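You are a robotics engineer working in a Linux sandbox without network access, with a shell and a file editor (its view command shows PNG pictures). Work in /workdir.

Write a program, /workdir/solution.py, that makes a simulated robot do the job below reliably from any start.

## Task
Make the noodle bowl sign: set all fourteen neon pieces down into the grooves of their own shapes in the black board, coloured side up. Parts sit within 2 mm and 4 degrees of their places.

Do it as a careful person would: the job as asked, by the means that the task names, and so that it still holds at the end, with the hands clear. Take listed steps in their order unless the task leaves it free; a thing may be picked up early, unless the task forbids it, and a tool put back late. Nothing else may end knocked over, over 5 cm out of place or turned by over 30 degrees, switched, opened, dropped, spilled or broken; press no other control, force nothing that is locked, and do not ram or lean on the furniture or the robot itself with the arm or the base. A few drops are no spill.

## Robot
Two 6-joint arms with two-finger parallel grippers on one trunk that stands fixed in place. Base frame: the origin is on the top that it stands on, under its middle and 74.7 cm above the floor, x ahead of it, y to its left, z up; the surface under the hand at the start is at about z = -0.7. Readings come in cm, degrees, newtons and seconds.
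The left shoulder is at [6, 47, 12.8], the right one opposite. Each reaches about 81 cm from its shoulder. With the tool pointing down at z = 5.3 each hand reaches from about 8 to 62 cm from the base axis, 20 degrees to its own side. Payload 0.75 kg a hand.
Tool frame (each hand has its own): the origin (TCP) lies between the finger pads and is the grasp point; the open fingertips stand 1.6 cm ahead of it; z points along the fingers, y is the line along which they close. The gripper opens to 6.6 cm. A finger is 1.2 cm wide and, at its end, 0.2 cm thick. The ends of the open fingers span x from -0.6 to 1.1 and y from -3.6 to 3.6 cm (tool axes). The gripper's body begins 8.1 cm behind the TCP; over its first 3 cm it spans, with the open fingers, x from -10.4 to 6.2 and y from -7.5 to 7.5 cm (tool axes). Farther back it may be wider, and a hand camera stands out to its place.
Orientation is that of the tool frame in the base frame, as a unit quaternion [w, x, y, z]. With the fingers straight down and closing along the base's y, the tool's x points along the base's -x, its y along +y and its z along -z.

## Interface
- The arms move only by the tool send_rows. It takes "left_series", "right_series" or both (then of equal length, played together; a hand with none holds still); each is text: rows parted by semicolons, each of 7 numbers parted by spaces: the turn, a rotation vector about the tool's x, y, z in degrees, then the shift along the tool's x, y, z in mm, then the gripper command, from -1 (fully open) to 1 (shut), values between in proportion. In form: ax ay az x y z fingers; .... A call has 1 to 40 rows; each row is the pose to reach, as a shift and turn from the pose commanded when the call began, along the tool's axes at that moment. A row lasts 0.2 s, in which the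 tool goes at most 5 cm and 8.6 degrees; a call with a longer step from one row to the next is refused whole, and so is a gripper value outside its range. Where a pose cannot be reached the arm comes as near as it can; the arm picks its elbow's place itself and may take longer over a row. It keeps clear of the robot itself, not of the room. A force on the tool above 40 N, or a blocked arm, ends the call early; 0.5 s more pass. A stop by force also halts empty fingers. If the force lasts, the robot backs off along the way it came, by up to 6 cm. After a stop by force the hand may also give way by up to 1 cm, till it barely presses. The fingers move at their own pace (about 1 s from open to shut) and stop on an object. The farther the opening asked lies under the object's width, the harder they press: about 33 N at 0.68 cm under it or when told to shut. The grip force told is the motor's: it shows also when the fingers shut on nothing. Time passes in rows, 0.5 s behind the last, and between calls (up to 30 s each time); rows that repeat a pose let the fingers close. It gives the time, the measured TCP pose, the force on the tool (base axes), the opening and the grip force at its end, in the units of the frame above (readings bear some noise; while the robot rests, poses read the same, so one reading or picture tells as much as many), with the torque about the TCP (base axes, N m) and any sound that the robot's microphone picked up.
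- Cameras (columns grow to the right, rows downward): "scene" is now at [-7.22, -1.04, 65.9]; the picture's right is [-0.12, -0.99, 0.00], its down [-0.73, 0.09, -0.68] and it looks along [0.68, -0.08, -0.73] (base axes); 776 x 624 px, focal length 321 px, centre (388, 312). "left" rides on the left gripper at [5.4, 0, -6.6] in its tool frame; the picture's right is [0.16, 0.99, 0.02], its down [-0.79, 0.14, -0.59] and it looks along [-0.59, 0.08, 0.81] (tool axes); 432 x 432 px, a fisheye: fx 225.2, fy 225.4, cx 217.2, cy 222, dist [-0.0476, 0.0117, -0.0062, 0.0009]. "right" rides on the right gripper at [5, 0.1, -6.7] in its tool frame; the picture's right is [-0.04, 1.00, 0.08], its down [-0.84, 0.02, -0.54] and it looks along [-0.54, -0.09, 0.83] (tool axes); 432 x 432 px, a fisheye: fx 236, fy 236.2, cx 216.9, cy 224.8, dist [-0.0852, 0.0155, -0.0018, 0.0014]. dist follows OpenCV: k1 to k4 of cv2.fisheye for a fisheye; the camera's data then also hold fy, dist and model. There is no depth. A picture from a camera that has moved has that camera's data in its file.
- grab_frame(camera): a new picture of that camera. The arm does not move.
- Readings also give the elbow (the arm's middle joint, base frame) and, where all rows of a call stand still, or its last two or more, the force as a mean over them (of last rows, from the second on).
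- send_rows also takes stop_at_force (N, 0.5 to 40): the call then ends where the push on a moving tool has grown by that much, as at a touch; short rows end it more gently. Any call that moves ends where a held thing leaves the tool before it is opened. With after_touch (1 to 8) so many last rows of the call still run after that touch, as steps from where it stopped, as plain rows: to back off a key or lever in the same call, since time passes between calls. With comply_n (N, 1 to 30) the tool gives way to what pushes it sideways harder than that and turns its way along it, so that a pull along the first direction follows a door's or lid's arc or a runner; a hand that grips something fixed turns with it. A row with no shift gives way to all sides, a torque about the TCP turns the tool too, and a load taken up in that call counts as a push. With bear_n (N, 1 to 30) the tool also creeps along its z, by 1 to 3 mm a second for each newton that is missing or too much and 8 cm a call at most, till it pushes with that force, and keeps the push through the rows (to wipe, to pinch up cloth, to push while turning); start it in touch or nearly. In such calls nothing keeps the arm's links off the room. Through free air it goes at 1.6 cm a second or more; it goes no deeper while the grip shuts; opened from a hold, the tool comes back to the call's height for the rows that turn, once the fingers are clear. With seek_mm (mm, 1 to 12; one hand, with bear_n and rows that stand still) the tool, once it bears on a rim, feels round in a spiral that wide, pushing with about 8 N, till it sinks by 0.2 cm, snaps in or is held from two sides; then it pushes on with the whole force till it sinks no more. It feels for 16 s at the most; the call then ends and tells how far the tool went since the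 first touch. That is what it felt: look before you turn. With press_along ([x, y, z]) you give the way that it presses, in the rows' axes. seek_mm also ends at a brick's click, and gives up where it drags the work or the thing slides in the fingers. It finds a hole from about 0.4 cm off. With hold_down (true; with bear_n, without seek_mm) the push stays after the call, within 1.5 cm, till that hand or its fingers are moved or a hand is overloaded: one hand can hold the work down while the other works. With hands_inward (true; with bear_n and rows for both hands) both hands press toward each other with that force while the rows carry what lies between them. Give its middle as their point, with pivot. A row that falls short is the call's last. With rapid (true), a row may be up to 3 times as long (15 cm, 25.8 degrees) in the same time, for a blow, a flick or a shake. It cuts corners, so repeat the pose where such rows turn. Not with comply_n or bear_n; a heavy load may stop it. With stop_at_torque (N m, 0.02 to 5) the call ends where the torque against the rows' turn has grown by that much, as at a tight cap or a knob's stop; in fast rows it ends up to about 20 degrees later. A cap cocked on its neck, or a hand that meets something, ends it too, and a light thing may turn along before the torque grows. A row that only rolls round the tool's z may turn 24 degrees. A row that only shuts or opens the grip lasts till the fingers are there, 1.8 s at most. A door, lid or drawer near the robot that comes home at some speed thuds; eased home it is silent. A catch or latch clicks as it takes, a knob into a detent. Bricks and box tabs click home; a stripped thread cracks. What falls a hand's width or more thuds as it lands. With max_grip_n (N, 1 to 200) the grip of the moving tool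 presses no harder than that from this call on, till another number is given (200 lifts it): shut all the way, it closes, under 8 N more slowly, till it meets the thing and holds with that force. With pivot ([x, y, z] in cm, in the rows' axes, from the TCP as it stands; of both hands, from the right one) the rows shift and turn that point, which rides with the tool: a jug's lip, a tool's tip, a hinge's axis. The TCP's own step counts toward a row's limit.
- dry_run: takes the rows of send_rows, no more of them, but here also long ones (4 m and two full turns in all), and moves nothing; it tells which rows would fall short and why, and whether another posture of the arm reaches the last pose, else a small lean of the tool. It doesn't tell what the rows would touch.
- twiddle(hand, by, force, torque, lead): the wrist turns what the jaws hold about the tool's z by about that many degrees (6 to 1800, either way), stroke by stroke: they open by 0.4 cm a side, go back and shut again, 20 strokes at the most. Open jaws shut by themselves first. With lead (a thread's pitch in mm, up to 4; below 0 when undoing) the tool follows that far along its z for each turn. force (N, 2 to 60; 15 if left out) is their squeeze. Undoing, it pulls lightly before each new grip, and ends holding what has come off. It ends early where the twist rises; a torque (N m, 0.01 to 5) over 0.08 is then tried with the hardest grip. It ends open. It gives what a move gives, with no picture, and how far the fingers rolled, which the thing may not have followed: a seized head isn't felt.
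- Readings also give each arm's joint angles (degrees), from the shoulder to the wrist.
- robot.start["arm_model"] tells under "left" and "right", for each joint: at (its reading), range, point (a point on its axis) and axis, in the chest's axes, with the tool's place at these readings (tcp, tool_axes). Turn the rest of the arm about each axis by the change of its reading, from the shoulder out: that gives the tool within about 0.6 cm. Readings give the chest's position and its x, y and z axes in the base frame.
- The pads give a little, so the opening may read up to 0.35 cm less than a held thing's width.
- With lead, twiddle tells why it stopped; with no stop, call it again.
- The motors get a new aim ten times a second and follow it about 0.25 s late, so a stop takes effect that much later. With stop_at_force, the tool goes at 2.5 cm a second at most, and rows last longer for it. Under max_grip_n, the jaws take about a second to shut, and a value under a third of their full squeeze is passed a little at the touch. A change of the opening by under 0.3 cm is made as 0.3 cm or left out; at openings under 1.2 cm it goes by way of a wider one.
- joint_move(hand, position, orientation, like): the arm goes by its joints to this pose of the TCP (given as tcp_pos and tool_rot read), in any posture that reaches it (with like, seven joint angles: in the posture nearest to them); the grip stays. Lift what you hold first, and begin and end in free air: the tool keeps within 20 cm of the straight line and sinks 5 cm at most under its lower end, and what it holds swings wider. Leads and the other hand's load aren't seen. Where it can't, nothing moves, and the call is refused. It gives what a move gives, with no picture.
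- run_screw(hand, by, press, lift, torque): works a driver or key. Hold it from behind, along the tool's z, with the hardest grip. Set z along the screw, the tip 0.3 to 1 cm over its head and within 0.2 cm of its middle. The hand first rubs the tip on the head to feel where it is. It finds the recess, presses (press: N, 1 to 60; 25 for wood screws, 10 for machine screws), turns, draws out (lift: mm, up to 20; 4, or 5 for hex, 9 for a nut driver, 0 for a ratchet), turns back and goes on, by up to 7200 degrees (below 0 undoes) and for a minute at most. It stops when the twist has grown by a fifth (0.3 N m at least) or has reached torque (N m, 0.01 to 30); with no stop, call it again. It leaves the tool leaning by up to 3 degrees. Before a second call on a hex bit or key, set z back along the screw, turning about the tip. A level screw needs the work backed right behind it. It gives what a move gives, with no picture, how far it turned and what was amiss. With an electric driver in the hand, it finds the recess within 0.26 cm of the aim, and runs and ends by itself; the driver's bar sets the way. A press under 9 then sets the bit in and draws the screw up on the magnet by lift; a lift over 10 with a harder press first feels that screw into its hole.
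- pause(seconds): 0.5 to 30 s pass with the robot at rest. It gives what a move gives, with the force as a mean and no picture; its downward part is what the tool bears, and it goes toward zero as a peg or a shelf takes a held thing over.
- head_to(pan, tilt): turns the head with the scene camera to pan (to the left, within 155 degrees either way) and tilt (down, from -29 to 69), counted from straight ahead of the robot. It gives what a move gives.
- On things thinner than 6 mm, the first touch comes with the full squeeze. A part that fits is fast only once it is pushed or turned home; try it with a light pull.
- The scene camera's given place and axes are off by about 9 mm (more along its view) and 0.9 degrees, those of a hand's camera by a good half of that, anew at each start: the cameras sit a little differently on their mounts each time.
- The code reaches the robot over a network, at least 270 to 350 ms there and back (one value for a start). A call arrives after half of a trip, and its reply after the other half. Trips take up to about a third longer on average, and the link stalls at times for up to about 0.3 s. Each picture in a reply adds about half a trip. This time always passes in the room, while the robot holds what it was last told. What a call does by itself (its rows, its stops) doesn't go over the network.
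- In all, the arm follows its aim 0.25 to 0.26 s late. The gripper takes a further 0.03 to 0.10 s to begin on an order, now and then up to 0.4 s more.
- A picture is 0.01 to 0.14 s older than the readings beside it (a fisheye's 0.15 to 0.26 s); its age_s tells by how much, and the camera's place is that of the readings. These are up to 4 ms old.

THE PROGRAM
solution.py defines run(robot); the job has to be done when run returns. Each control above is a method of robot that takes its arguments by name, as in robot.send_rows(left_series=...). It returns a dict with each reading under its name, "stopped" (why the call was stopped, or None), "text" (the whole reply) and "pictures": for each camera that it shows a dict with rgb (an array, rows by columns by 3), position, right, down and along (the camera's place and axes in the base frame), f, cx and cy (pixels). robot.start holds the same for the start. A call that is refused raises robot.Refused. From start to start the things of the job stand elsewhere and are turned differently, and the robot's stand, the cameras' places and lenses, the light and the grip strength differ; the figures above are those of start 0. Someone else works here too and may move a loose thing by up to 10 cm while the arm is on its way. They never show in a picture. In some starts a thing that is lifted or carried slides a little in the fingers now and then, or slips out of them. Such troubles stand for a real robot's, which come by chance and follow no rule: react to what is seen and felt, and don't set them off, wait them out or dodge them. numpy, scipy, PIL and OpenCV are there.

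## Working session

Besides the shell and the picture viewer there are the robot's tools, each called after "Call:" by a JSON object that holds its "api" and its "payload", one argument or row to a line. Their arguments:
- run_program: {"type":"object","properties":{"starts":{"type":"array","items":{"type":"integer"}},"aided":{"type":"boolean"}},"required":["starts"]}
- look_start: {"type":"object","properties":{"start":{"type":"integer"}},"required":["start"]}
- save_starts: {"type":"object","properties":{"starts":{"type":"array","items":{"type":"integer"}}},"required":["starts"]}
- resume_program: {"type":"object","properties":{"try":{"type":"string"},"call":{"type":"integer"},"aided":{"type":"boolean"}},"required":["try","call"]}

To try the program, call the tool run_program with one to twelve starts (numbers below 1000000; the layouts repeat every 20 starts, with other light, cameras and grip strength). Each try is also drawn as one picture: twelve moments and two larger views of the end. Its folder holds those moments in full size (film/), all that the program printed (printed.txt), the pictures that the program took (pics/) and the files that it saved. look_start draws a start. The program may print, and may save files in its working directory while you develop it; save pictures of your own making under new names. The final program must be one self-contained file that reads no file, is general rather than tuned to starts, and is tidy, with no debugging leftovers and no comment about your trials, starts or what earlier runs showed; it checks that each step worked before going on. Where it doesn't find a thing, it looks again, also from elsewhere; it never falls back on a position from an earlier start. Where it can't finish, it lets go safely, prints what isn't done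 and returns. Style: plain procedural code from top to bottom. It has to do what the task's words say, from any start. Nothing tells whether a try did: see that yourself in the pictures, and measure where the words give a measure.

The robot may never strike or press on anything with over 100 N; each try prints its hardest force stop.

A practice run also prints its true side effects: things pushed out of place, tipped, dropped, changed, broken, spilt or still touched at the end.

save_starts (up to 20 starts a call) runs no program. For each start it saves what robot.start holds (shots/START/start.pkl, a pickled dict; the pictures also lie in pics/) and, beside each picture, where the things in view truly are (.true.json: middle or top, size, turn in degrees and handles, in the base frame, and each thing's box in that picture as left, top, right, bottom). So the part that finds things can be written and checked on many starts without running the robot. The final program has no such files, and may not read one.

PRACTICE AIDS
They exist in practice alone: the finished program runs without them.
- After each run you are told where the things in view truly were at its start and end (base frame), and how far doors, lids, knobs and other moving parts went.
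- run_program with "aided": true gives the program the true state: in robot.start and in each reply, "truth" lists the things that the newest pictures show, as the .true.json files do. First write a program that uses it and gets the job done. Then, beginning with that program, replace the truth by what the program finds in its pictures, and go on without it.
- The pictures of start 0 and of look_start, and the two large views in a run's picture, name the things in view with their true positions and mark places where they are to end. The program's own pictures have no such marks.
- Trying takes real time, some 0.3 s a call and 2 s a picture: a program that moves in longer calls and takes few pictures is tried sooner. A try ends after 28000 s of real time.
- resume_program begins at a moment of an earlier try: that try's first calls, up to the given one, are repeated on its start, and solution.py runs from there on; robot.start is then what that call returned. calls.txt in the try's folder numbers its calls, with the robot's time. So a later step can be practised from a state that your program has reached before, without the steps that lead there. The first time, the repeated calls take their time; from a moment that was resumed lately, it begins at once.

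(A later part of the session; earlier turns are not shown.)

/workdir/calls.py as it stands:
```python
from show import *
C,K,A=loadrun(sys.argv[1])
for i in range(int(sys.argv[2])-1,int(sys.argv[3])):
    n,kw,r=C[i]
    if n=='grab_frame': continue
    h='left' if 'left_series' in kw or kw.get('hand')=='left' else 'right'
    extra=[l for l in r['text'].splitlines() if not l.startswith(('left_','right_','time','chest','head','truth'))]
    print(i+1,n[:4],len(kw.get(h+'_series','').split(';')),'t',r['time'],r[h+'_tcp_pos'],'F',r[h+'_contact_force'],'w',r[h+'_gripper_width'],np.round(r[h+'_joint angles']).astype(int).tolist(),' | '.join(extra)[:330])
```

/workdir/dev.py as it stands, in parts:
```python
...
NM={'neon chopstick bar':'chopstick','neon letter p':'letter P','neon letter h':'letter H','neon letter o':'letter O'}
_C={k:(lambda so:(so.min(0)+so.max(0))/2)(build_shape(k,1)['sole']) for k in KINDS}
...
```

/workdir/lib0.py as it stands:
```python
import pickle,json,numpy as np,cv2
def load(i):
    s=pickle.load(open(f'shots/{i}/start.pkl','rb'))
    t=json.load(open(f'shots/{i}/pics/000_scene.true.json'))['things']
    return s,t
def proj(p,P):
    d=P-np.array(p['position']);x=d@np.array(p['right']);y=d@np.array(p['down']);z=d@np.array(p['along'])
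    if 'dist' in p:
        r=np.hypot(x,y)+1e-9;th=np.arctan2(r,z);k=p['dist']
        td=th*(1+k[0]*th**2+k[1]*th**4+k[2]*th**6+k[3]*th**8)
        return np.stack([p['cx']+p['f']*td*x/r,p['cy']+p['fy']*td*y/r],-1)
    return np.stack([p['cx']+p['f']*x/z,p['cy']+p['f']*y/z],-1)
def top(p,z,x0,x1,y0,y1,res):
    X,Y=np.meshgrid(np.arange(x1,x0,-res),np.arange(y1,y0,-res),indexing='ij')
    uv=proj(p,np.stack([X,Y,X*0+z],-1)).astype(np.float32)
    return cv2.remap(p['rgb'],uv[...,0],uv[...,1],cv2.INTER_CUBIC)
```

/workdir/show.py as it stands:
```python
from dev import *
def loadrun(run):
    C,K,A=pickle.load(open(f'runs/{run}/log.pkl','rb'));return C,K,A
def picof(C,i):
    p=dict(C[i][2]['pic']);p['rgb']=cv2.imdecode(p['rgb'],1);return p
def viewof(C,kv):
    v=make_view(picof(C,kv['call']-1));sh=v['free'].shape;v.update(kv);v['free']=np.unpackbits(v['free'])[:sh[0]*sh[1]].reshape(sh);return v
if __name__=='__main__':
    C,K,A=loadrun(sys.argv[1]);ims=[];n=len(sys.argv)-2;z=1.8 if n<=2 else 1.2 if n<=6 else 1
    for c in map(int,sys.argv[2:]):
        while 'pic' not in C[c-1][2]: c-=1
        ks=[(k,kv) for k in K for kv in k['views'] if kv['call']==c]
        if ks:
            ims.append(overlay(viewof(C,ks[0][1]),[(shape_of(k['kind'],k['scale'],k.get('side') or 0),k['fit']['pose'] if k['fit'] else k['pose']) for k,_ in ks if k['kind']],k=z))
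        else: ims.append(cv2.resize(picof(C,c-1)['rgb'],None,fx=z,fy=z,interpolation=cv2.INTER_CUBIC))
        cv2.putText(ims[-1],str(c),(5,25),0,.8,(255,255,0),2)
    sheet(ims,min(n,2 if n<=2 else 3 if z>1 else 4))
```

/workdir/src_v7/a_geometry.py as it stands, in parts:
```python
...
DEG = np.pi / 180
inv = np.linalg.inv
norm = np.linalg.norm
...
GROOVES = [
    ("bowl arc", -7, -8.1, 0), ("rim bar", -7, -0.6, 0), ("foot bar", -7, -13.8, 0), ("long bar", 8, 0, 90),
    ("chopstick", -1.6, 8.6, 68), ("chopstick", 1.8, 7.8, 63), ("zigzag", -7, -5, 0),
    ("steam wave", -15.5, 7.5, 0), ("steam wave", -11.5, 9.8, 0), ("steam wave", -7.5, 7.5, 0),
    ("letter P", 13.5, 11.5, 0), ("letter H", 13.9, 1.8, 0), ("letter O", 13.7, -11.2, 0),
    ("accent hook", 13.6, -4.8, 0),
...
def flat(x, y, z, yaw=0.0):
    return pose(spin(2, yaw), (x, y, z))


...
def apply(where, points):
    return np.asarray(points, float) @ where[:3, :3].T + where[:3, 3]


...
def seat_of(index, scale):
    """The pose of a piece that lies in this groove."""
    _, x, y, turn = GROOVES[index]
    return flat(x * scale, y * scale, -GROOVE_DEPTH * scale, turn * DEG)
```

Call:
{"api": "run_program", "payload": {
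  "starts": [203,212,213,214,215,216,217,218,219,222,227,230],
  "aided": true
}}

```text
start 203: the program ran to its end; ended at 1236 s after 571 calls; force stops 0; side effects: none; picture: runs/029_start203/film.png
truly, at the start (base frame, cm): grooved sign board middle [44.0, -0.3, 0.4], turned -97.0 degrees; neon bowl arc middle [54.3, 33.1, 1.2], turned 89.0 degrees; neon rim bar middle [36.6, -37.8, 1.2], turned 171.0 degrees; neon foot bar middle [27.4, 40.7, 1.2], turned 95.0 degrees; neon zigzag middle [43.0, 30.1, 1.2], turned 83.0 degrees; neon steam wave middle [39.4, 42.1, 1.2], turned 7.0 degrees; neon steam wave middle [35.9, 35.8, 1.2], turned 75.0 degrees; neon steam wave middle [36.5, 27.1, 1.2], turned -147.0 degrees; neon chopstick bar middle [45.2, -33.3, 1.2], turned -5.0 degrees; neon chopstick bar middle [28.2, -34.0, 1.2], turned 171.0 degrees; neon long bar middle [37.6, -42.2, 1.2], turned 168.0 degrees; neon letter p middle [50.9, -26.6, 1.2], turned 69.0 degrees; neon letter h middle [39.5, -27.2, 1.2], turned 75.0 degrees; neon letter o middle [27.1, -25.7, 1.2], turned -3.0 degrees; neon accent hook middle [27.5, 30.7, 1.2], turned 168.0 degrees; brown parts tray middle [37.2, -33.3, 0.5], turned -97.0 degrees
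truly, at the end (base frame, cm): grooved sign board middle [44.0, -0.3, 0.4], turned -97.0 degrees; neon bowl arc middle [37.6, 7.5, 1.4], turned -98.0 degrees; neon rim bar middle [44.2, 6.6, 1.4], turned 83.0 degrees; neon foot bar middle [31.2, 8.3, 1.4], turned 83.0 degrees; neon zigzag middle [40.0, 7.3, 1.4], turned -97.0 degrees; neon steam wave middle [53.4, 14.0, 1.4], turned 82.0 degrees; neon steam wave middle [55.1, 9.8, 1.4], turned 82.0 degrees; neon steam wave middle [52.3, 6.2, 1.4], turned 82.0 degrees; neon chopstick bar middle [52.7, 0.1, 1.4], turned -29.0 degrees; neon chopstick bar middle [51.5, -3.2, 1.4], turned 146.0 degrees; neon long bar middle [42.9, -8.3, 1.4], turned 173.0 degrees; neon letter p middle [52.8, -15.7, 1.4], turned -98.0 degrees; neon letter h middle [44.0, -14.3, 1.4], turned -97.0 degrees; neon letter o middle [31.2, -13.3, 1.4], turned -97.0 degrees; neon accent hook middle [37.4, -12.9, 1.4], turned -99.0 degrees; red jumper plug middle [29.6, 59.2, 0.8], turned -134.0 degrees
All fourteen pieces are seated.
calls 571 real 1383

start 212: the program ran to its end; ended at 1183 s after 562 calls; force stops 0; side effects: none; picture: runs/029_start212/film.png
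truly, at the start (base frame, cm): grooved sign board middle [44.2, -10.4, 0.2], turned -81.0 degrees; neon bowl arc middle [48.6, 23.3, 1.0], turned 104.0 degrees; neon rim bar middle [45.5, -46.9, 1.0], turned -171.0 degrees; neon foot bar middle [25.3, 26.1, 1.0], turned -56.0 degrees; neon zigzag middle [42.2, 19.4, 1.0], turned 94.0 degrees; neon steam wave middle [34.5, 29.4, 1.0], turned 120.0 degrees; neon steam wave middle [32.0, 23.9, 1.0], turned -47.0 degrees; neon steam wave middle [36.2, 17.8, 1.0], turned 113.0 degrees; neon chopstick bar middle [53.1, -41.6, 1.0], turned -173.0 degrees; neon chopstick bar middle [36.5, -44.7, 1.0], turned 28.0 degrees; neon long bar middle [45.8, -52.3, 1.0], turned -168.0 degrees; neon letter p middle [53.9, -34.3, 1.0], turned 148.0 degrees; neon letter h middle [42.9, -37.1, 1.0], turned 84.0 degrees; neon letter o middle [32.6, -40.2, 1.0], turned 92.0 degrees; neon accent hook middle [27.4, 17.7, 1.0], turned -116.0 degrees; grey parts tray middle [39.6, 22.9, 0.3], turned -81.0 degrees
truly, at the end (base frame, cm): grooved sign board middle [44.2, -10.4, 0.2], turned -81.0 degrees; neon bowl arc middle [36.0, -4.6, 1.2], turned -82.0 degrees; neon rim bar middle [42.5, -3.7, 1.2], turned 98.0 degrees; neon foot bar middle [29.7, -5.6, 1.2], turned -81.0 degrees; neon zigzag middle [38.2, -4.2, 1.2], turned -81.0 degrees; neon steam wave middle [49.2, 5.9, 1.2], turned -82.0 degrees; neon steam wave middle [50.3, -1.9, 1.2], turned -81.0 degrees; neon steam wave middle [52.1, 2.3, 1.2], turned -81.0 degrees; neon chopstick bar middle [52.0, -11.0, 1.2], turned -19.0 degrees; neon chopstick bar middle [52.4, -7.5, 1.2], turned 167.0 degrees; neon long bar middle [45.4, -18.2, 1.2], turned -171.0 degrees; neon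 letter p middle [56.8, -22.6, 1.2], turned -82.0 degrees; neon letter h middle [48.0, -23.7, 1.2], turned -82.0 degrees; neon letter o middle [35.5, -26.2, 1.2], turned -82.0 degrees; neon accent hook middle [41.3, -24.2, 1.2], turned -82.0 degrees; green jumper lead middle [32.1, 55.0, 0.3]
All fourteen pieces are seated.
calls 562 real 1331

start 213: the program ran to its end; ended at 1109 s after 514 calls; force stops 0; side effects: none; picture: runs/029_start213/film.png
truly, at the start (base frame, cm): grooved sign board middle [45.9, -5.5, -0.1], turned -89.0 degrees; neon bowl arc middle [46.9, 25.9, 0.6], turned 104.0 degrees; neon rim bar middle [40.9, -45.7, 0.6], turned 174.0 degrees; neon foot bar middle [27.9, 33.4, 0.6], turned 140.0 degrees; neon zigzag middle [39.4, 25.1, 0.6], turned 87.0 degrees; neon steam wave middle [35.3, 33.8, 0.6], turned 34.0 degrees; neon steam wave middle [34.5, 27.8, 0.6], turned 53.0 degrees; neon steam wave middle [33.5, 22.6, 0.6], turned -75.0 degrees; neon chopstick bar middle [46.7, -41.8, 0.6], turned -170.0 degrees; neon chopstick bar middle [30.8, -42.2, 0.6], turned -4.0 degrees; neon long bar middle [38.8, -50.1, 0.6], turned -174.0 degrees; neon letter p middle [50.9, -34.5, 0.6], turned 71.0 degrees; neon letter h middle [39.1, -35.9, 0.6], turned -110.0 degrees; neon letter o middle [29.3, -36.4, 0.6], turned -29.0 degrees; neon accent hook middle [26.5, 23.1, 0.6], turned -170.0 degrees; grey parts tray middle [40.0, 26.6, 0.0], turned -92.0 degrees
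truly, at the end (base frame, cm): grooved sign board middle [45.8, -5.5, -0.1], turned -89.0 degrees; neon bowl arc middle [38.8, 0.9, 0.8], turned -89.0 degrees; neon rim bar middle [45.1, 0.9, 0.8], turned 91.0 degrees; neon foot bar middle [32.8, 0.8, 0.8], turned 91.0 degrees; neon zigzag middle [41.1, 0.9, 0.8], turned -89.0 degrees; neon steam wave middle [54.8, 5.4, 0.8], turned -89.0 degrees; neon steam wave middle [52.7, 1.6, 0.8], turned -89.0 degrees; neon steam wave middle [52.5, 9.1, 0.8], turned 91.0 degrees; neon chopstick bar middle [53.7, -3.9, 0.8], turned -21.0 degrees; neon chopstick bar middle [53.1, -7.1, 0.8], turned 154.0 degrees; neon long bar middle [46.0, -13.0, 0.8], turned -179.0 degrees; neon letter p middle [56.2, -18.5, 0.8], turned -88.0 degrees; neon letter h middle [47.7, -18.5, 0.8], turned 91.0 degrees; neon letter o middle [35.8, -19.3, 0.8], turned -89.0 degrees; neon accent hook middle [41.5, -18.1, 0.8], turned -89.0 degrees; red jumper plug middle [28.5, 55.8, 0.4], turned -85.0 degrees
All fourteen pieces are seated.
calls 514 real 1348

start 214: the program ran to its end; ended at 1085 s after 495 calls; force stops 0; side effects: none; picture: runs/029_start214/film.png
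truly, at the start (base frame, cm): grooved sign board middle [40.4, 2.5, 0.5], turned 177.0 degrees; neon bowl arc middle [46.9, 36.2, 1.2], turned 73.0 degrees; neon rim bar middle [43.2, -36.6, 1.2], turned -171.0 degrees; neon foot bar middle [24.0, 38.6, 1.2], turned 88.0 degrees; neon zigzag middle [37.9, 35.0, 1.2], turned 80.0 degrees; neon steam wave middle [30.0, 43.2, 1.2], turned -29.0 degrees; neon steam wave middle [31.4, 35.6, 1.2], turned 83.0 degrees; neon steam wave middle [30.4, 31.6, 1.2], turned 61.0 degrees; neon chopstick bar middle [49.0, -30.7, 1.2], turned 174.0 degrees; neon chopstick bar middle [31.4, -35.3, 1.2], turned -146.0 degrees; neon long bar middle [39.1, -40.3, 1.2], turned -173.0 degrees; neon letter p middle [40.1, -24.4, 1.2], turned 77.0 degrees; neon letter h middle [49.7, -24.6, 1.2], turned 39.0 degrees; neon letter o middle [27.2, -27.2, 1.2], turned 126.0 degrees; neon accent hook middle [23.7, 31.3, 1.2], turned -81.0 degrees; grey parts tray middle [37.0, 35.6, 0.6], turned -91.0 degrees
truly, at the end (base frame, cm): grooved sign board middle [40.4, 2.5, 0.5], turned 177.0 degrees; neon bowl arc middle [47.6, 9.4, 1.4], turned 177.0 degrees; neon rim bar middle [47.2, 2.7, 1.4], turned -3.0 degrees; neon foot bar middle [48.0, 15.8, 1.4], turned -3.0 degrees; neon zigzag middle [47.5, 7.1, 1.4], turned 177.0 degrees; neon steam wave middle [55.2, -5.6, 1.4], turned 177.0 degrees; neon steam wave middle [47.3, -5.3, 1.4], turned 177.0 degrees; neon steam wave middle [51.2, -7.7, 1.4], turned 177.0 degrees; neon chopstick bar middle [38.1, -5.1, 1.4], turned -120.0 degrees; neon chopstick bar middle [41.4, -6.1, 1.4], turned -115.0 degrees; neon long bar middle [32.4, 2.9, 1.4], turned -93.0 degrees; neon letter p middle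 [25.8, -7.3, 1.4], turned 177.0 degrees; neon letter h middle [26.5, 1.6, 1.4], turned -3.0 degrees; neon letter o middle [26.7, 14.2, 1.4], turned 176.0 degrees; neon accent hook middle [27.4, 8.2, 1.4], turned 177.0 degrees; white jumper lead middle [35.4, 56.7, 0.6]
The steam wave slipped out of the fingers.
All fourteen pieces are seated.
calls 495 real 1231

start 215: the program ran to its end; ended at 990 s after 470 calls; force stops 0; side effects: none; picture: runs/029_start215/film.png
truly, at the start (base frame, cm): grooved sign board middle [39.5, -2.8, -0.3], turned -90.0 degrees; neon bowl arc middle [46.7, 33.2, 0.4], turned 102.0 degrees; neon rim bar middle [47.3, -40.2, 0.4], turned -173.0 degrees; neon foot bar middle [22.4, 36.2, 0.4], turned 111.0 degrees; neon zigzag middle [38.1, 32.2, 0.4], turned 116.0 degrees; neon steam wave middle [32.2, 39.5, 0.4], turned -151.0 degrees; neon steam wave middle [32.0, 32.6, 0.4], turned 79.0 degrees; neon steam wave middle [33.6, 25.3, 0.4], turned 62.0 degrees; neon chopstick bar middle [50.9, -35.8, 0.4], turned -169.0 degrees; neon chopstick bar middle [35.1, -38.7, 0.4], turned -173.0 degrees; neon long bar middle [42.8, -43.7, 0.4], turned -176.0 degrees; neon letter p middle [42.6, -29.4, 0.4], turned 125.0 degrees; neon letter h middle [51.9, -29.9, 0.4], turned -93.0 degrees; neon letter o middle [29.8, -31.8, 0.4], turned -174.0 degrees; neon accent hook middle [25.1, 25.1, 0.4], turned -12.0 degrees; brown parts tray middle [42.2, -36.3, -0.2], turned -84.0 degrees
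truly, at the end (base frame, cm): grooved sign board middle [39.5, -2.8, -0.3], turned -90.0 degrees; neon bowl arc middle [32.2, 4.2, 0.6], turned -90.0 degrees; neon rim bar middle [38.9, 4.1, 0.6], turned 90.0 degrees; neon foot bar middle [25.8, 4.1, 0.6], turned 90.0 degrees; neon zigzag middle [34.5, 4.2, 0.6], turned -90.0 degrees; neon steam wave middle [46.9, 12.7, 0.6], turned -90.0 degrees; neon steam wave middle [49.2, 8.8, 0.6], turned 90.0 degrees; neon steam wave middle [46.9, 4.7, 0.6], turned 89.0 degrees; neon chopstick bar middle [48.0, -1.1, 0.6], turned -22.0 degrees; neon chopstick bar middle [47.2, -4.5, 0.6], turned -27.0 degrees; neon long bar middle [39.5, -10.8, 0.6], turned -180.0 degrees; neon letter p middle [50.4, -16.7, 0.6], turned -90.0 degrees; neon letter h middle [41.4, -16.6, 0.6], turned -90.0 degrees; neon letter o middle [28.7, -17.3, 0.6], turned -89.0 degrees; neon accent hook middle [34.7, -16.1, 0.6], turned -89.0 degrees; white jumper plug middle [25.5, 55.4, 0.1], turned -88.0 degrees
All fourteen pieces are seated.
calls 470 real 1138

start 216: the program ran to its end; ended at 1150 s after 541 calls; force stops 0; side effects: none; picture: runs/029_start216/film.png
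truly, at the start (base frame, cm): grooved sign board middle [38.9, -3.5, 0.4], turned -85.0 degrees; neon bowl arc middle [46.7, 30.7, 1.2], turned 86.0 degrees; neon rim bar middle [43.2, -42.3, 1.2], turned 2.0 degrees; neon foot bar middle [23.4, 33.1, 1.2], turned -79.0 degrees; neon zigzag middle [37.9, 28.5, 1.2], turned 91.0 degrees; neon steam wave middle [30.3, 38.0, 1.2], turned -109.0 degrees; neon steam wave middle [30.7, 32.4, 1.2], turned -59.0 degrees; neon steam wave middle [30.3, 24.9, 1.2], turned 100.0 degrees; neon chopstick bar middle [49.7, -38.7, 1.2], turned -177.0 degrees; neon chopstick bar middle [33.5, -38.7, 1.2], turned -177.0 degrees; neon long bar middle [40.2, -45.9, 1.2], turned -1.0 degrees; neon letter p middle [50.3, -33.3, 1.2], turned -101.0 degrees; neon letter h middle [41.3, -33.0, 1.2], turned 94.0 degrees; neon letter o middle [30.1, -32.1, 1.2], turned -12.0 degrees; neon accent hook middle [23.9, 22.4, 1.2], turned -29.0 degrees; grey parts tray middle [36.0, 30.3, 0.5], turned -86.0 degrees
truly, at the end (base frame, cm): grooved sign board middle [38.9, -3.5, 0.4], turned -85.0 degrees; neon bowl arc middle [30.4, 3.2, 1.4], turned -85.0 degrees; neon rim bar middle [37.5, 3.8, 1.4], turned -85.0 degrees; neon foot bar middle [23.6, 2.6, 1.4], turned 95.0 degrees; neon zigzag middle [32.9, 3.3, 1.4], turned -85.0 degrees; neon steam wave middle [45.2, 13.6, 1.4], turned -85.0 degrees; neon steam wave middle [46.0, 5.2, 1.4], turned 95.0 degrees; neon steam wave middle [48.0, 9.6, 1.4], turned -85.0 degrees; neon chopstick bar middle [47.8, -0.9, 1.4], turned -17.0 degrees; neon chopstick bar middle [47.2, -4.6, 1.4], turned -22.0 degrees; neon long bar middle [39.6, -12.0, 1.4], turned 5.0 degrees; neon letter p middle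 [51.6, -17.3, 1.4], turned -85.0 degrees; neon letter h middle [42.1, -18.0, 1.4], turned -85.0 degrees; neon letter o middle [28.7, -19.9, 1.4], turned -85.0 degrees; neon accent hook middle [35.0, -18.2, 1.4], turned -85.0 degrees; red jumper plug middle [27.7, 55.5, 0.8], turned -47.0 degrees
All fourteen pieces are seated.
calls 541 real 1330

start 217: the program ran to its end; ended at 1171 s after 557 calls; force stops 0; side effects: none; picture: runs/029_start217/film.png
truly, at the start (base frame, cm): grooved sign board middle [38.2, -5.9, 0.4], turned -86.0 degrees; neon bowl arc middle [45.0, 31.6, 1.2], turned -97.0 degrees; neon rim bar middle [43.0, -42.7, 1.2], turned -176.0 degrees; neon foot bar middle [21.3, 34.7, 1.2], turned 69.0 degrees; neon zigzag middle [35.8, 29.8, 1.2], turned -94.0 degrees; neon steam wave middle [28.2, 37.8, 1.2], turned -25.0 degrees; neon steam wave middle [26.9, 29.9, 1.2], turned 90.0 degrees; neon steam wave middle [30.1, 23.6, 1.2], turned 90.0 degrees; neon chopstick bar middle [48.0, -39.6, 1.2], turned -179.0 degrees; neon chopstick bar middle [31.5, -40.3, 1.2], turned -177.0 degrees; neon long bar middle [39.6, -47.9, 1.2], turned -176.0 degrees; neon letter p middle [48.5, -32.6, 1.2], turned -11.0 degrees; neon letter h middle [39.0, -33.0, 1.2], turned -76.0 degrees; neon letter o middle [28.3, -34.1, 1.2], turned 64.0 degrees; neon accent hook middle [22.2, 25.7, 1.2], turned -76.0 degrees; grey parts tray middle [35.1, 30.3, 0.5], turned -87.0 degrees
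truly, at the end (base frame, cm): grooved sign board middle [38.2, -5.9, 0.4], turned -86.0 degrees; neon bowl arc middle [30.0, 1.0, 1.4], turned -87.0 degrees; neon rim bar middle [37.1, 1.3, 1.4], turned 94.0 degrees; neon foot bar middle [23.2, 0.6, 1.4], turned 93.0 degrees; neon zigzag middle [32.4, 1.2, 1.4], turned -87.0 degrees; neon steam wave middle [47.7, 6.9, 1.4], turned -87.0 degrees; neon steam wave middle [45.0, 10.9, 1.4], turned 93.0 degrees; neon steam wave middle [45.6, 2.4, 1.4], turned 94.0 degrees; neon chopstick bar middle [47.1, -3.7, 1.4], turned 162.0 degrees; neon chopstick bar middle [46.4, -7.3, 1.4], turned -23.0 degrees; neon long bar middle [38.7, -14.4, 1.4], turned -176.0 degrees; neon letter p middle [50.4, -20.0, 1.4], turned -87.0 degrees; neon letter h middle [40.9, -20.5, 1.4], turned -87.0 degrees; neon letter o middle [27.6, -21.9, 1.4], turned -87.0 degrees; neon accent hook middle [33.9, -20.4, 1.4], turned -87.0 degrees; blue jumper plug middle [28.9, -58.0, 0.8], turned -67.0 degrees
The chopstick slipped out of the fingers.
The zigzag slipped out of the fingers.
All fourteen pieces are seated.
calls 557 real 1329

start 218: the program ran to its end; ended at 1113 s after 523 calls; force stops 0; side effects: none; picture: runs/029_start218/film.png
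truly, at the start (base frame, cm): grooved sign board middle [39.8, 0.6, 0.6], turned -98.0 degrees; neon bowl arc middle [54.6, 34.4, 1.4], turned 82.0 degrees; neon rim bar middle [36.1, -37.2, 1.4], turned 175.0 degrees; neon foot bar middle [32.3, 41.2, 1.4], turned 52.0 degrees; neon zigzag middle [47.2, 37.1, 1.4], turned 81.0 degrees; neon steam wave middle [39.6, 43.2, 1.4], turned -139.0 degrees; neon steam wave middle [39.3, 36.3, 1.4], turned 35.0 degrees; neon steam wave middle [39.9, 29.9, 1.4], turned 100.0 degrees; neon chopstick bar middle [43.7, -34.6, 1.4], turned 179.0 degrees; neon chopstick bar middle [26.5, -32.1, 1.4], turned 170.0 degrees; neon long bar middle [33.0, -41.7, 1.4], turned 177.0 degrees; neon letter p middle [45.3, -27.5, 1.4], turned 178.0 degrees; neon letter h middle [36.4, -26.8, 1.4], turned 153.0 degrees; neon letter o middle [25.3, -27.0, 1.4], turned -79.0 degrees; neon accent hook middle [31.4, 30.9, 1.4], turned -72.0 degrees; brown parts tray middle [35.0, -33.0, 0.7], turned -98.0 degrees
truly, at the end (base frame, cm): grooved sign board middle [39.8, 0.6, 0.6], turned -98.0 degrees; neon bowl arc middle [33.0, 9.1, 1.6], turned -98.0 degrees; neon rim bar middle [40.1, 8.1, 1.6], turned 82.0 degrees; neon foot bar middle [26.1, 10.0, 1.6], turned -98.0 degrees; neon zigzag middle [35.4, 8.8, 1.6], turned -98.0 degrees; neon steam wave middle [50.1, 16.0, 1.6], turned 82.0 degrees; neon steam wave middle [48.9, 7.5, 1.6], turned -98.0 degrees; neon steam wave middle [51.9, 11.4, 1.6], turned -98.0 degrees; neon chopstick bar middle [49.3, 0.9, 1.6], turned 150.0 degrees; neon chopstick bar middle [47.9, -2.6, 1.6], turned 145.0 degrees; neon long bar middle [38.5, -8.1, 1.6], turned 172.0 degrees; neon letter p middle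 [49.2, -16.2, 1.6], turned -98.0 degrees; neon letter h middle [39.6, -14.6, 1.6], turned 82.0 degrees; neon letter o middle [25.8, -13.3, 1.6], turned -98.0 degrees; neon accent hook middle [32.5, -13.0, 1.6], turned -97.0 degrees; white jumper plug middle [33.1, 57.0, 1.0], turned -88.0 degrees
All fourteen pieces are seated.
calls 523 real 1226

start 219: the program ran to its end; ended at 1086 s after 474 calls; force stops 0; side effects: none; picture: runs/029_start219/film.png
truly, at the start (base frame, cm): grooved sign board middle [45.6, 5.7, -0.4], turned -169.0 degrees; neon bowl arc middle [46.7, 38.2, 0.4], turned -97.0 degrees; neon rim bar middle [42.0, -32.6, 0.4], turned -178.0 degrees; neon foot bar middle [23.2, 42.0, 0.4], turned 72.0 degrees; neon zigzag middle [38.6, 35.6, 0.4], turned 97.0 degrees; neon steam wave middle [34.1, 45.5, 0.4], turned 93.0 degrees; neon steam wave middle [29.6, 38.6, 0.4], turned -171.0 degrees; neon steam wave middle [32.8, 30.8, 0.4], turned -34.0 degrees; neon chopstick bar middle [48.2, -27.8, 0.4], turned -5.0 degrees; neon chopstick bar middle [31.9, -29.5, 0.4], turned -168.0 degrees; neon long bar middle [39.9, -38.0, 0.4], turned -174.0 degrees; neon letter p middle [51.7, -20.1, 0.4], turned 171.0 degrees; neon letter h middle [40.0, -21.7, 0.4], turned 175.0 degrees; neon letter o middle [27.6, -22.9, 0.4], turned 7.0 degrees; neon accent hook middle [24.2, 29.8, 0.4], turned 86.0 degrees; brown parts tray middle [39.8, -28.1, -0.2], turned -88.0 degrees
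truly, at the end (base frame, cm): grooved sign board middle [45.6, 5.7, -0.4], turned -169.0 degrees; neon bowl arc middle [50.9, 13.9, 0.6], turned -169.0 degrees; neon rim bar middle [52.1, 7.5, 0.6], turned -170.0 degrees; neon foot bar middle [49.7, 20.0, 0.6], turned -170.0 degrees; neon zigzag middle [51.4, 11.6, 0.6], turned -170.0 degrees; neon steam wave middle [58.3, -1.6, 0.6], turned -169.0 degrees; neon steam wave middle [61.7, 1.3, 0.6], turned 10.0 degrees; neon steam wave middle [54.0, -0.1, 0.6], turned -170.0 degrees; neon chopstick bar middle [45.2, -2.1, 0.6], turned -106.0 degrees; neon chopstick bar middle [48.6, -2.3, 0.6], turned 79.0 degrees; neon long bar middle [37.9, 4.2, 0.6], turned 101.0 degrees; neon letter p middle [34.1, -7.1, 0.6], turned -169.0 degrees; neon letter h middle [32.7, 1.5, 0.6], turned 11.0 degrees; neon letter o middle [29.9, 13.5, 0.6], turned -169.0 degrees; neon accent hook middle [31.9, 8.0, 0.6], turned -170.0 degrees; yellow jumper plug middle [31.9, -56.7, 0.1], turned -112.0 degrees
All fourteen pieces are seated.
calls 474 real 1307

start 222: the program ran to its end; ended at 1300 s after 594 calls; force stops 0; side effects: none; picture: runs/029_start222/film.png
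truly, at the start (base frame, cm): grooved sign board middle [41.7, 3.1, 0.0], turned 14.0 degrees; neon bowl arc middle [46.2, 38.0, 0.7], turned -88.0 degrees; neon rim bar middle [37.1, -34.2, 0.7], turned -2.0 degrees; neon foot bar middle [26.3, 36.5, 0.7], turned 60.0 degrees; neon zigzag middle [40.8, 32.4, 0.7], turned 100.0 degrees; neon steam wave middle [34.9, 41.0, 0.7], turned 67.0 degrees; neon steam wave middle [32.7, 35.2, 0.7], turned -64.0 degrees; neon steam wave middle [35.9, 29.2, 0.7], turned 10.0 degrees; neon chopstick bar middle [44.9, -27.4, 0.7], turned -166.0 degrees; neon chopstick bar middle [28.8, -30.7, 0.7], turned -163.0 degrees; neon long bar middle [35.0, -38.4, 0.7], turned -174.0 degrees; neon letter p middle [36.0, -24.0, 0.7], turned -33.0 degrees; neon letter h middle [25.3, -22.6, 0.7], turned 125.0 degrees; neon letter o middle [43.1, -21.5, 0.7], turned -167.0 degrees; neon accent hook middle [26.7, 28.7, 0.7], turned -21.0 degrees; grey parts tray middle [39.5, 35.8, 0.1], turned -75.0 degrees
truly, at the end (base frame, cm): grooved sign board middle [41.7, 3.1, 0.0], turned 14.0 degrees; neon bowl arc middle [36.8, -5.5, 0.9], turned 14.0 degrees; neon rim bar middle [35.2, 0.8, 0.9], turned -166.0 degrees; neon foot bar middle [38.3, -11.7, 0.9], turned 14.0 degrees; neon zigzag middle [36.3, -3.3, 0.9], turned 14.0 degrees; neon steam wave middle [32.9, 8.4, 0.9], turned 13.0 degrees; neon steam wave middle [25.3, 6.6, 0.9], turned -166.0 degrees; neon steam wave middle [28.5, 9.8, 0.9], turned -166.0 degrees; neon chopstick bar middle [41.6, 10.9, 0.9], turned 77.0 degrees; neon chopstick bar middle [38.2, 10.9, 0.9], turned 82.0 degrees; neon long bar middle [49.3, 4.9, 0.9], turned 104.0 degrees; neon letter p middle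 [52.5, 16.6, 0.9], turned 13.0 degrees; neon letter h middle [54.4, 8.0, 0.9], turned 14.0 degrees; neon letter o middle [58.1, -3.9, 0.9], turned 14.0 degrees; neon accent hook middle [55.6, 1.5, 0.9], turned 14.0 degrees; white jumper lead middle [32.6, 58.4, 0.1]
All fourteen pieces are seated.
calls 594 real 1457

start 227: the program ran to its end; ended at 1257 s after 577 calls; force stops 0; side effects: none; picture: runs/029_start227/film.png
truly, at the start (base frame, cm): grooved sign board middle [37.7, -2.8, 0.4], turned 5.0 degrees; neon bowl arc middle [44.1, 31.5, 1.2], turned 83.0 degrees; neon rim bar middle [33.1, -43.6, 1.2], turned 2.0 degrees; neon foot bar middle [21.5, 35.7, 1.2], turned -104.0 degrees; neon zigzag middle [35.2, 28.4, 1.2], turned 92.0 degrees; neon steam wave middle [30.1, 37.5, 1.2], turned -78.0 degrees; neon steam wave middle [29.5, 30.8, 1.2], turned -155.0 degrees; neon steam wave middle [29.5, 24.8, 1.2], turned 77.0 degrees; neon chopstick bar middle [43.1, -39.7, 1.2], turned -176.0 degrees; neon chopstick bar middle [27.2, -40.6, 1.2], turned -4.0 degrees; neon long bar middle [37.8, -47.2, 1.2], turned 177.0 degrees; neon letter p middle [46.6, -34.2, 1.2], turned 96.0 degrees; neon letter h middle [36.1, -34.1, 1.2], turned 97.0 degrees; neon letter o middle [24.3, -34.6, 1.2], turned 164.0 degrees; neon accent hook middle [22.2, 25.6, 1.2], turned -31.0 degrees; brown parts tray middle [36.1, -39.1, 0.5], turned -87.0 degrees
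truly, at the end (base frame, cm): grooved sign board middle [37.7, -2.8, 0.4], turned 5.0 degrees; neon bowl arc middle [31.0, -11.0, 1.4], turned 5.0 degrees; neon rim bar middle [30.4, -4.1, 1.4], turned -175.0 degrees; neon foot bar middle [31.6, -17.7, 1.4], turned -175.0 degrees; neon zigzag middle [30.8, -8.5, 1.4], turned 5.0 degrees; neon steam wave middle [20.9, 3.7, 1.4], turned -175.0 degrees; neon steam wave middle [24.9, 6.5, 1.4], turned -175.0 degrees; neon steam wave middle [29.2, 4.4, 1.4], turned 5.0 degrees; neon chopstick bar middle [35.2, 5.9, 1.4], turned -107.0 degrees; neon chopstick bar middle [38.8, 5.4, 1.4], turned -112.0 degrees; neon long bar middle [45.9, -2.1, 1.4], turned 95.0 degrees; neon letter p middle [51.4, 9.7, 1.4], turned 5.0 degrees; neon letter h middle [51.8, 0.3, 1.4], turned 5.0 degrees; neon letter o middle [53.6, -12.9, 1.4], turned 5.0 degrees; neon accent hook middle [52.1, -6.7, 1.4], turned 6.0 degrees; blue jumper plug middle [26.0, -59.7, 0.9], turned -43.0 degrees
All fourteen pieces are seated.
calls 577 real 1398

start 230: the program ran to its end; ended at 1234 s after 562 calls; force stops 0; side effects: none; picture: runs/029_start230/film.png
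truly, at the start (base frame, cm): grooved sign board middle [38.3, -2.1, -0.1], turned -9.0 degrees; neon bowl arc middle [52.3, 37.2, 0.6], turned 105.0 degrees; neon rim bar middle [35.9, -37.9, 0.6], turned 175.0 degrees; neon foot bar middle [32.0, 41.6, 0.6], turned -19.0 degrees; neon zigzag middle [46.2, 34.4, 0.6], turned 94.0 degrees; neon steam wave middle [40.2, 41.9, 0.6], turned 77.0 degrees; neon steam wave middle [39.3, 37.2, 0.6], turned -63.0 degrees; neon steam wave middle [38.1, 31.4, 0.6], turned 73.0 degrees; neon chopstick bar middle [41.5, -35.1, 0.6], turned 163.0 degrees; neon chopstick bar middle [28.5, -33.4, 0.6], turned -157.0 degrees; neon long bar middle [33.2, -40.7, 0.6], turned 178.0 degrees; neon letter p middle [45.4, -30.0, 0.6], turned 44.0 degrees; neon letter h middle [36.5, -27.2, 0.6], turned 80.0 degrees; neon letter o middle [24.2, -28.1, 0.6], turned -80.0 degrees; neon accent hook middle [32.2, 31.8, 0.6], turned 148.0 degrees; grey parts tray middle [43.1, 36.2, 0.0], turned -97.0 degrees
truly, at the end (base frame, cm): grooved sign board middle [38.3, -2.1, -0.1], turned -9.0 degrees; neon bowl arc middle [30.6, -8.0, 0.8], turned -8.0 degrees; neon rim bar middle [31.5, -1.7, 0.8], turned 171.0 degrees; neon foot bar middle [29.6, -14.1, 0.8], turned 171.0 degrees; neon zigzag middle [31.0, -5.8, 0.8], turned -9.0 degrees; neon steam wave middle [28.8, 8.8, 0.8], turned -9.0 degrees; neon steam wave middle [32.3, 6.1, 0.8], turned -9.0 degrees; neon steam wave middle [24.8, 7.3, 0.8], turned -9.0 degrees; neon chopstick bar middle [38.0, 6.1, 0.8], turned -121.0 degrees; neon chopstick bar middle [41.1, 5.0, 0.8], turned -126.0 degrees; neon long bar middle [45.7, -3.4, 0.8], turned 81.0 degrees; neon letter p middle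 [53.2, 6.0, 0.8], turned -8.0 degrees; neon letter h middle [51.7, -2.5, 0.8], turned -9.0 degrees; neon letter o middle [50.3, -14.6, 0.8], turned -9.0 degrees; neon accent hook middle [50.2, -8.8, 0.8], turned -8.0 degrees; blue jumper lead middle [31.4, -53.9, 0.0]
The letter H slipped out of the fingers.
All fourteen pieces are seated.
calls 562 real 1441
```

```bash
cd /workdir && python3 ev.py 029; diff -r src src_v7 && echo same
```

```text
# 029_start203 moves 18 wiggles 15 unconf 1 checks 6 calls 571 n 14 xy 1.5 z 0.4..0.4 yaw 1.6 tilt 0 []
    chopstick right  None 3.0 tilt 0 0 lean 0 :: 71 GRIP FAILED
    bowl arc left  0 1.8 tilt 0 0 lean 7 :: 369 GRIP FAILED
# 029_start212 moves 16 wiggles 14 unconf 2 checks 4 calls 562 n 14 xy 1.5 z 0.5..0.5 yaw 0.6 tilt 0 []
    long bar right  3 0.5 tilt 0 0 lean 0 :: 204 GRIP FAILED
# 029_start213 moves 15 wiggles 18 unconf 1 checks 4 calls 514 n 14 xy 1.3 z 0.0..0.0 yaw 0.9 tilt 0 []
# 029_start214 moves 15 wiggles 16 unconf 0 checks 4 calls 495 n 14 xy 1.8 z -0.5..-0.5 yaw 0.8 tilt 0 []
    steam wave left  8 2.5 tilt 35 0 lean 0 :: 210 STOPPED in row 5 (left hand): the held thing left the tool; the commanded pose is now the measur
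    steam wave left  8 2.5 tilt 35 0 lean 0 :: 215 NOT SEATED
# 029_start215 moves 15 wiggles 15 unconf 1 checks 3 calls 470 n 14 xy 1.0 z -0.6..-0.6 yaw 1.4 tilt 0 []
    zigzag left  6 0.9 tilt 0 0 lean 0 :: 201 GRIP FAILED
# 029_start216 moves 17 wiggles 17 unconf 0 checks 3 calls 541 n 14 xy 1.2 z -0.2..-0.2 yaw 0.4 tilt 0 []
    chopstick right  4 3.2 tilt 30 0 lean 0 :: 289 NOT DOWN [ 6.1 -0.4 -6.7 -0.0  0.5  0.1]
    chopstick right  4 3.2 tilt 30 0 lean 0 :: 289 GRIP FAILED
    chopstick right  4 3.2 tilt 24 0 lean 0 :: 323 NOT SEATED
# 029_start217 moves 18 wiggles 16 unconf 1 checks 4 calls 557 n 14 xy 1.4 z -0.1..-0.1 yaw 0.6 tilt 0 []
    chopstick right  4 1.5 tilt 24 0 lean 0 :: 272 STOPPED in row 16 (right hand): the held thing left the tool; the commanded pose is now the meas
    chopstick right  4 1.5 tilt 24 0 lean 0 :: 277 NOT SEATED
    chopstick right FALLEN None 0.9 tilt 0 22 lean 0 :: 308 RIGHTED
    zigzag left  6 0.9 tilt 0 0 lean 0 :: 453 STOPPED in row 6 (left hand): the held thing left the tool; the commanded pose is now the measur
    zigzag left  6 0.9 tilt 0 0 lean 0 :: 458 NOT SEATED
# 029_start218 moves 16 wiggles 15 unconf 0 checks 4 calls 523 n 14 xy 1.7 z -0.4..-0.4 yaw 1.0 tilt 0 []
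# 029_start219 moves 14 wiggles 18 unconf 0 checks 3 calls 474 n 14 xy 1.5 z 0.7..0.7 yaw 0.6 tilt 0 []
# 029_start222 moves 18 wiggles 14 unconf 0 checks 5 calls 594 n 14 xy 1.1 z -0.4..-0.4 yaw 0.8 tilt 0 []
# 029_start227 moves 19 wiggles 14 unconf 1 checks 5 calls 577 n 14 xy 1.7 z 0.0..0.0 yaw 1.2 tilt 0 []
    chopstick right  4 1.4 tilt -12 0 lean 0 :: 339 GRIP FAILED
# 029_start230 moves 19 wiggles 16 unconf 2 checks 5 calls 562 n 14 xy 1.9 z -0.2..-0.2 yaw 0.9 tilt 0 []
    foot bar right  2 0.4 tilt 0 0 lean 0 :: 101 NOT DOWN [  0.8  -2.1 -10.2   0.3   0.2  -0.0]
    foot bar right  2 0.4 tilt 0 0 lean 0 :: 101 GRIP FAILED
    letter H right  11 1.9 tilt 12 0 lean 0 :: 307 STOPPED in row 16 (right hand): the held thing left the tool; the commanded pose is now the meas
    letter H right  11 1.9 tilt 12 0 lean 0 :: 312 NOT SEATED
    steam wave left  8 0.5 tilt 0 0 lean 0 :: 427 GRIP FAILED
same
```

```bash
cd /workdir && python3 calls.py 029_start230 96 101 | cut -c1-110; python3 calls.py 029_start216 284 289 | cut -c1-110; awk '$1>=360 && $1<=380' runs/029_start203/notes.txt | grep -v '  off' | cut -c1-150;  awk '$1>=293 && $1<=335' runs/029_start216/notes.txt | grep -E -v '  off [^c]' | cut -c1-150; cat > t_off.py <<'E'
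from show import *
from dev import _C
import collections
D=collections.defaultdict(list)
for d in sorted(sum((glob.glob(f'runs/{a}*') for a in sys.argv[1:]),[])):
    C,K,A=loadrun(d[5:]);t=C[-1][2]['truth'];sc=K[0]['scale'];b=[x for x in t if 'board' in x['name']][0]
    def offs(p):
        s=sc+p[3];B=flat(b['centre'][0]+p[0],b['centre'][1]+p[1],0,(b['yaw']+p[2])*DEG);o=[]
        for x in t:
            if x['name'].startswith('neon'):
                k=NM.get(x['name'],x['name'][5:])
                o.append((k,min((apply(inv(B@seat_of(i,s)),x['centre'])[:2]-_C[k][:2]*s for i,g in enumerate(GROOVES) if g[0]==k),key=norm)))
        return o
    p=least_squares(lambda p:np.concatenate([np.ravel([o for _,o in offs(p)])/.05,p/[.03,.03,.3,.003]]),np.zeros(4)).x
    for k,o in offs(p): D[k].append(o*10)
for k,o in D.items():
    o=np.array(o);print(k,len(o),'mean',o.mean(0),'min',o.min(0),'max',o.max(0),'norm',norm(o,axis=1).max().round(2))
E
python3 t_off.py 025 028 029
```

```text
97 send 3 t 228.3 [27.76, 2.1, 4.81] F [7.1, 17.0, -1.4] w 2.49 [66, 42, 0, 60, 0, 78, 76] right joints allow 
98 send 2 t 229.6 [27.79, 2.15, 4.23] F [-0.1, 0.3, 3.6] w 2.49 [66, 42, 0, 61, 0, 77, 76] right joints allow 
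99 send 2 t 230.9 [27.73, 1.84, 3.64] F [4.0, 10.9, 0.0] w 2.49 [66, 42, 0, 62, 0, 76, 76] right joints allow 
100 send 2 t 232.2 [27.72, 1.8, 3.68] F [-2.2, -4.9, -4.1] w 2.49 [66, 42, 0, 62, 0, 76, 76] right joints allo
101 send 2 t 233.5 [27.72, 1.8, 3.68] F [-1.7, -5.5, -4.0] w 2.49 [66, 42, 0, 62, 0, 76, 76] right joints allo
285 send 3 t 613.8 [50.6, -38.68, 5.63] F [4.8, 0.1, 1.6] w 2.57 [9, 47, 0, 55, 4, 108, 6] right joints allow 
286 send 5 t 615.6 [50.48, -38.72, 4.01] F [-10.2, -1.7, 2.1] w 2.57 [9, 48, 0, 56, 4, 106, 6] right joints al
287 send 2 t 616.8 [50.64, -38.63, 3.85] F [-14.8, -2.4, 1.5] w 2.57 [9, 48, 0, 56, 4, 106, 6] right joints al
288 send 2 t 618.1 [50.83, -38.62, 3.73] F [-16.6, -2.5, -0.6] w 2.57 [9, 49, 0, 55, 4, 106, 6] right joints a
289 send 2 t 619.3 [50.56, -38.64, 3.52] F [19.3, 3.4, -2.8] w 2.57 [9, 49, 0, 56, 4, 106, 6] right joints all
366 shut 0.0 [-0.3 -0.8 -0.2  0.1 -0.0  0.2]
369 GRIP FAILED
373 aimed
373 ===== bowl arc left  0 1.8 tilt 0 0 lean 2 [-34.6   6.8  -0.5]
375 close True 218 0.99 0.85 1.0 [ 0.9 -0.6 -0.6  0.1  0.3 -0.2]
293 aimed
293 ===== chopstick right  4 3.2 tilt 24 0 lean 0 [36.0  7.5 -0.7]
295 close True 139 0.99 1.0 1.0 [ 0.3  0.2 -1.3 -0.0  0.0  0.0]
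303 shut 1.17 [-0.6  0.6 -1.6 -0.1 -0.7  0.1]
306 held 89 1.0 [-0.8  0.3  0.6  0.1  0.2 -0.2] [1.1 0.1 0.8 3.0 1.0 0.1]
306 track 296 0.98 [ 0.5 -1.1  1.0  0.1 -0.1 -0.0]
308 held 90 1.0 [-0.2  0.0  0.1 -0.0 -0.2 -0.0] [1.1 0.1 0.8 3.0 1.0 0.1]
308 track 190 0.99 [ 0.2 -0.0  0.8  0.0 -0.1 -0.1]
311 WIGGLE [ 3.2 -0.4 -1.3 -0.3 -0.3 -0.1]
312 press [ 3.2 -1.2 -1.5 -0.7 -0.0 -0.2]
313 WIGGLE [ 5.1 -1.0 -1.4 -0.4 -0.5  0.3]
314 press [ 5.0 -1.2 -1.5 -0.4 -0.1 -0.3]
315 WIGGLE [ 4.0 -0.2 -1.5 -0.6 -0.3  0.1]
316 press [ 4.0 -1.2 -1.8 -0.6 -0.1 -0.5]
323 track 1540 0.99 [-0.3  0.3  0.7  0.2 -0.1  0.0]
323 aimed
323   off chopstick 4 [4.9 0.6 7.5] 3
323   off chopstick 5 [0.4 0.3 0.4] 0
323 NOT SEATED
328 track 1512 0.99 [-0.1  0.0  1.0  0.3 -0.1  0.0]
328 aimed
328   off chopstick 4 [5.0 0.1 7.0] 3
328   off chopstick 5 [ 0.3 -0.1  0.6] 0
328 ===== chopstick left  4 1.9 tilt 30 0 lean 3 [-2.0  8.6 -0.3]
330 close True 139 0.99 1.0 1.0 [ 0.2  0.4  0.5 -0.0 -0.0 -0.0]
bowl arc 36 mean [-0.12  0.06] min [-1.01 -0.57] max [0.87 1.17] norm 1.17
rim bar 36 mean [ 0.31 -0.09] min [-0.79 -0.89] max [1.09 1.02] norm 1.44
foot bar 36 mean [-0.04  0.13] min [-0.86 -0.73] max [0.83 1.18] norm 1.37
zigzag 36 mean [-0.02  0.11] min [-0.87 -1.18] max [0.92 1.17] norm 1.29
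steam wave 108 mean [-0.11 -0.02] min [-0.83 -1.19] max [0.69 1.21] norm 1.35
chopstick 72 mean [-0.09 -0.1 ] min [-1.18 -0.95] max [1.17 0.94] norm 1.23
long bar 36 mean [-0.12 -0.2 ] min [-1.02 -0.91] max [0.85 1.08] norm 1.4
letter P 36 mean [ 0.01 -0.07] min [-0.85 -0.54] max [0.69 0.58] norm 0.91
letter H 36 mean [-0.07 -0.13] min [-1.09 -0.98] max [0.68 0.97] norm 1.19
letter O 36 mean [0.12 0.19] min [-0.72 -0.78] max [0.96 0.97] norm 1.04
accent hook 36 mean [ 0.   -0.05] min [-0.88 -1.22] max [1.02 1.02] norm 1.38
```

```bash
cd /workdir && grep -E 'bowl' runs/029_start203/notes.txt | grep -v '  off' | cut -c1-150; awk '$1>=350 && $1<=366' runs/029_start203/notes.txt | grep -v '  off' | cut -c1-150; python3 show.py 029_start203 355 357 359 373
```

```text
64 found bowl arc 0 1.0 [-34.6   6.7  -0.7] 1
354 ===== bowl arc left  0 1.8 tilt 0 0 lean 7 [-34.8   6.1   0.4]
373 ===== bowl arc left  0 1.8 tilt 0 0 lean 2 [-34.6   6.8  -0.5]
350 track 1282 0.99 [-0.0  0.3  0.7  0.1  0.1  0.0]
350 aimed
354 aimed
354 ===== bowl arc left  0 1.8 tilt 0 0 lean 7 [-34.8   6.1   0.4]
356 close False 82 0.4 0.83 0.78 [-2.6 -4.3 -0.8 -0.0  0.1 -3.1]
366 shut 0.0 [-0.3 -0.8 -0.2  0.1 -0.0  0.2]
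```

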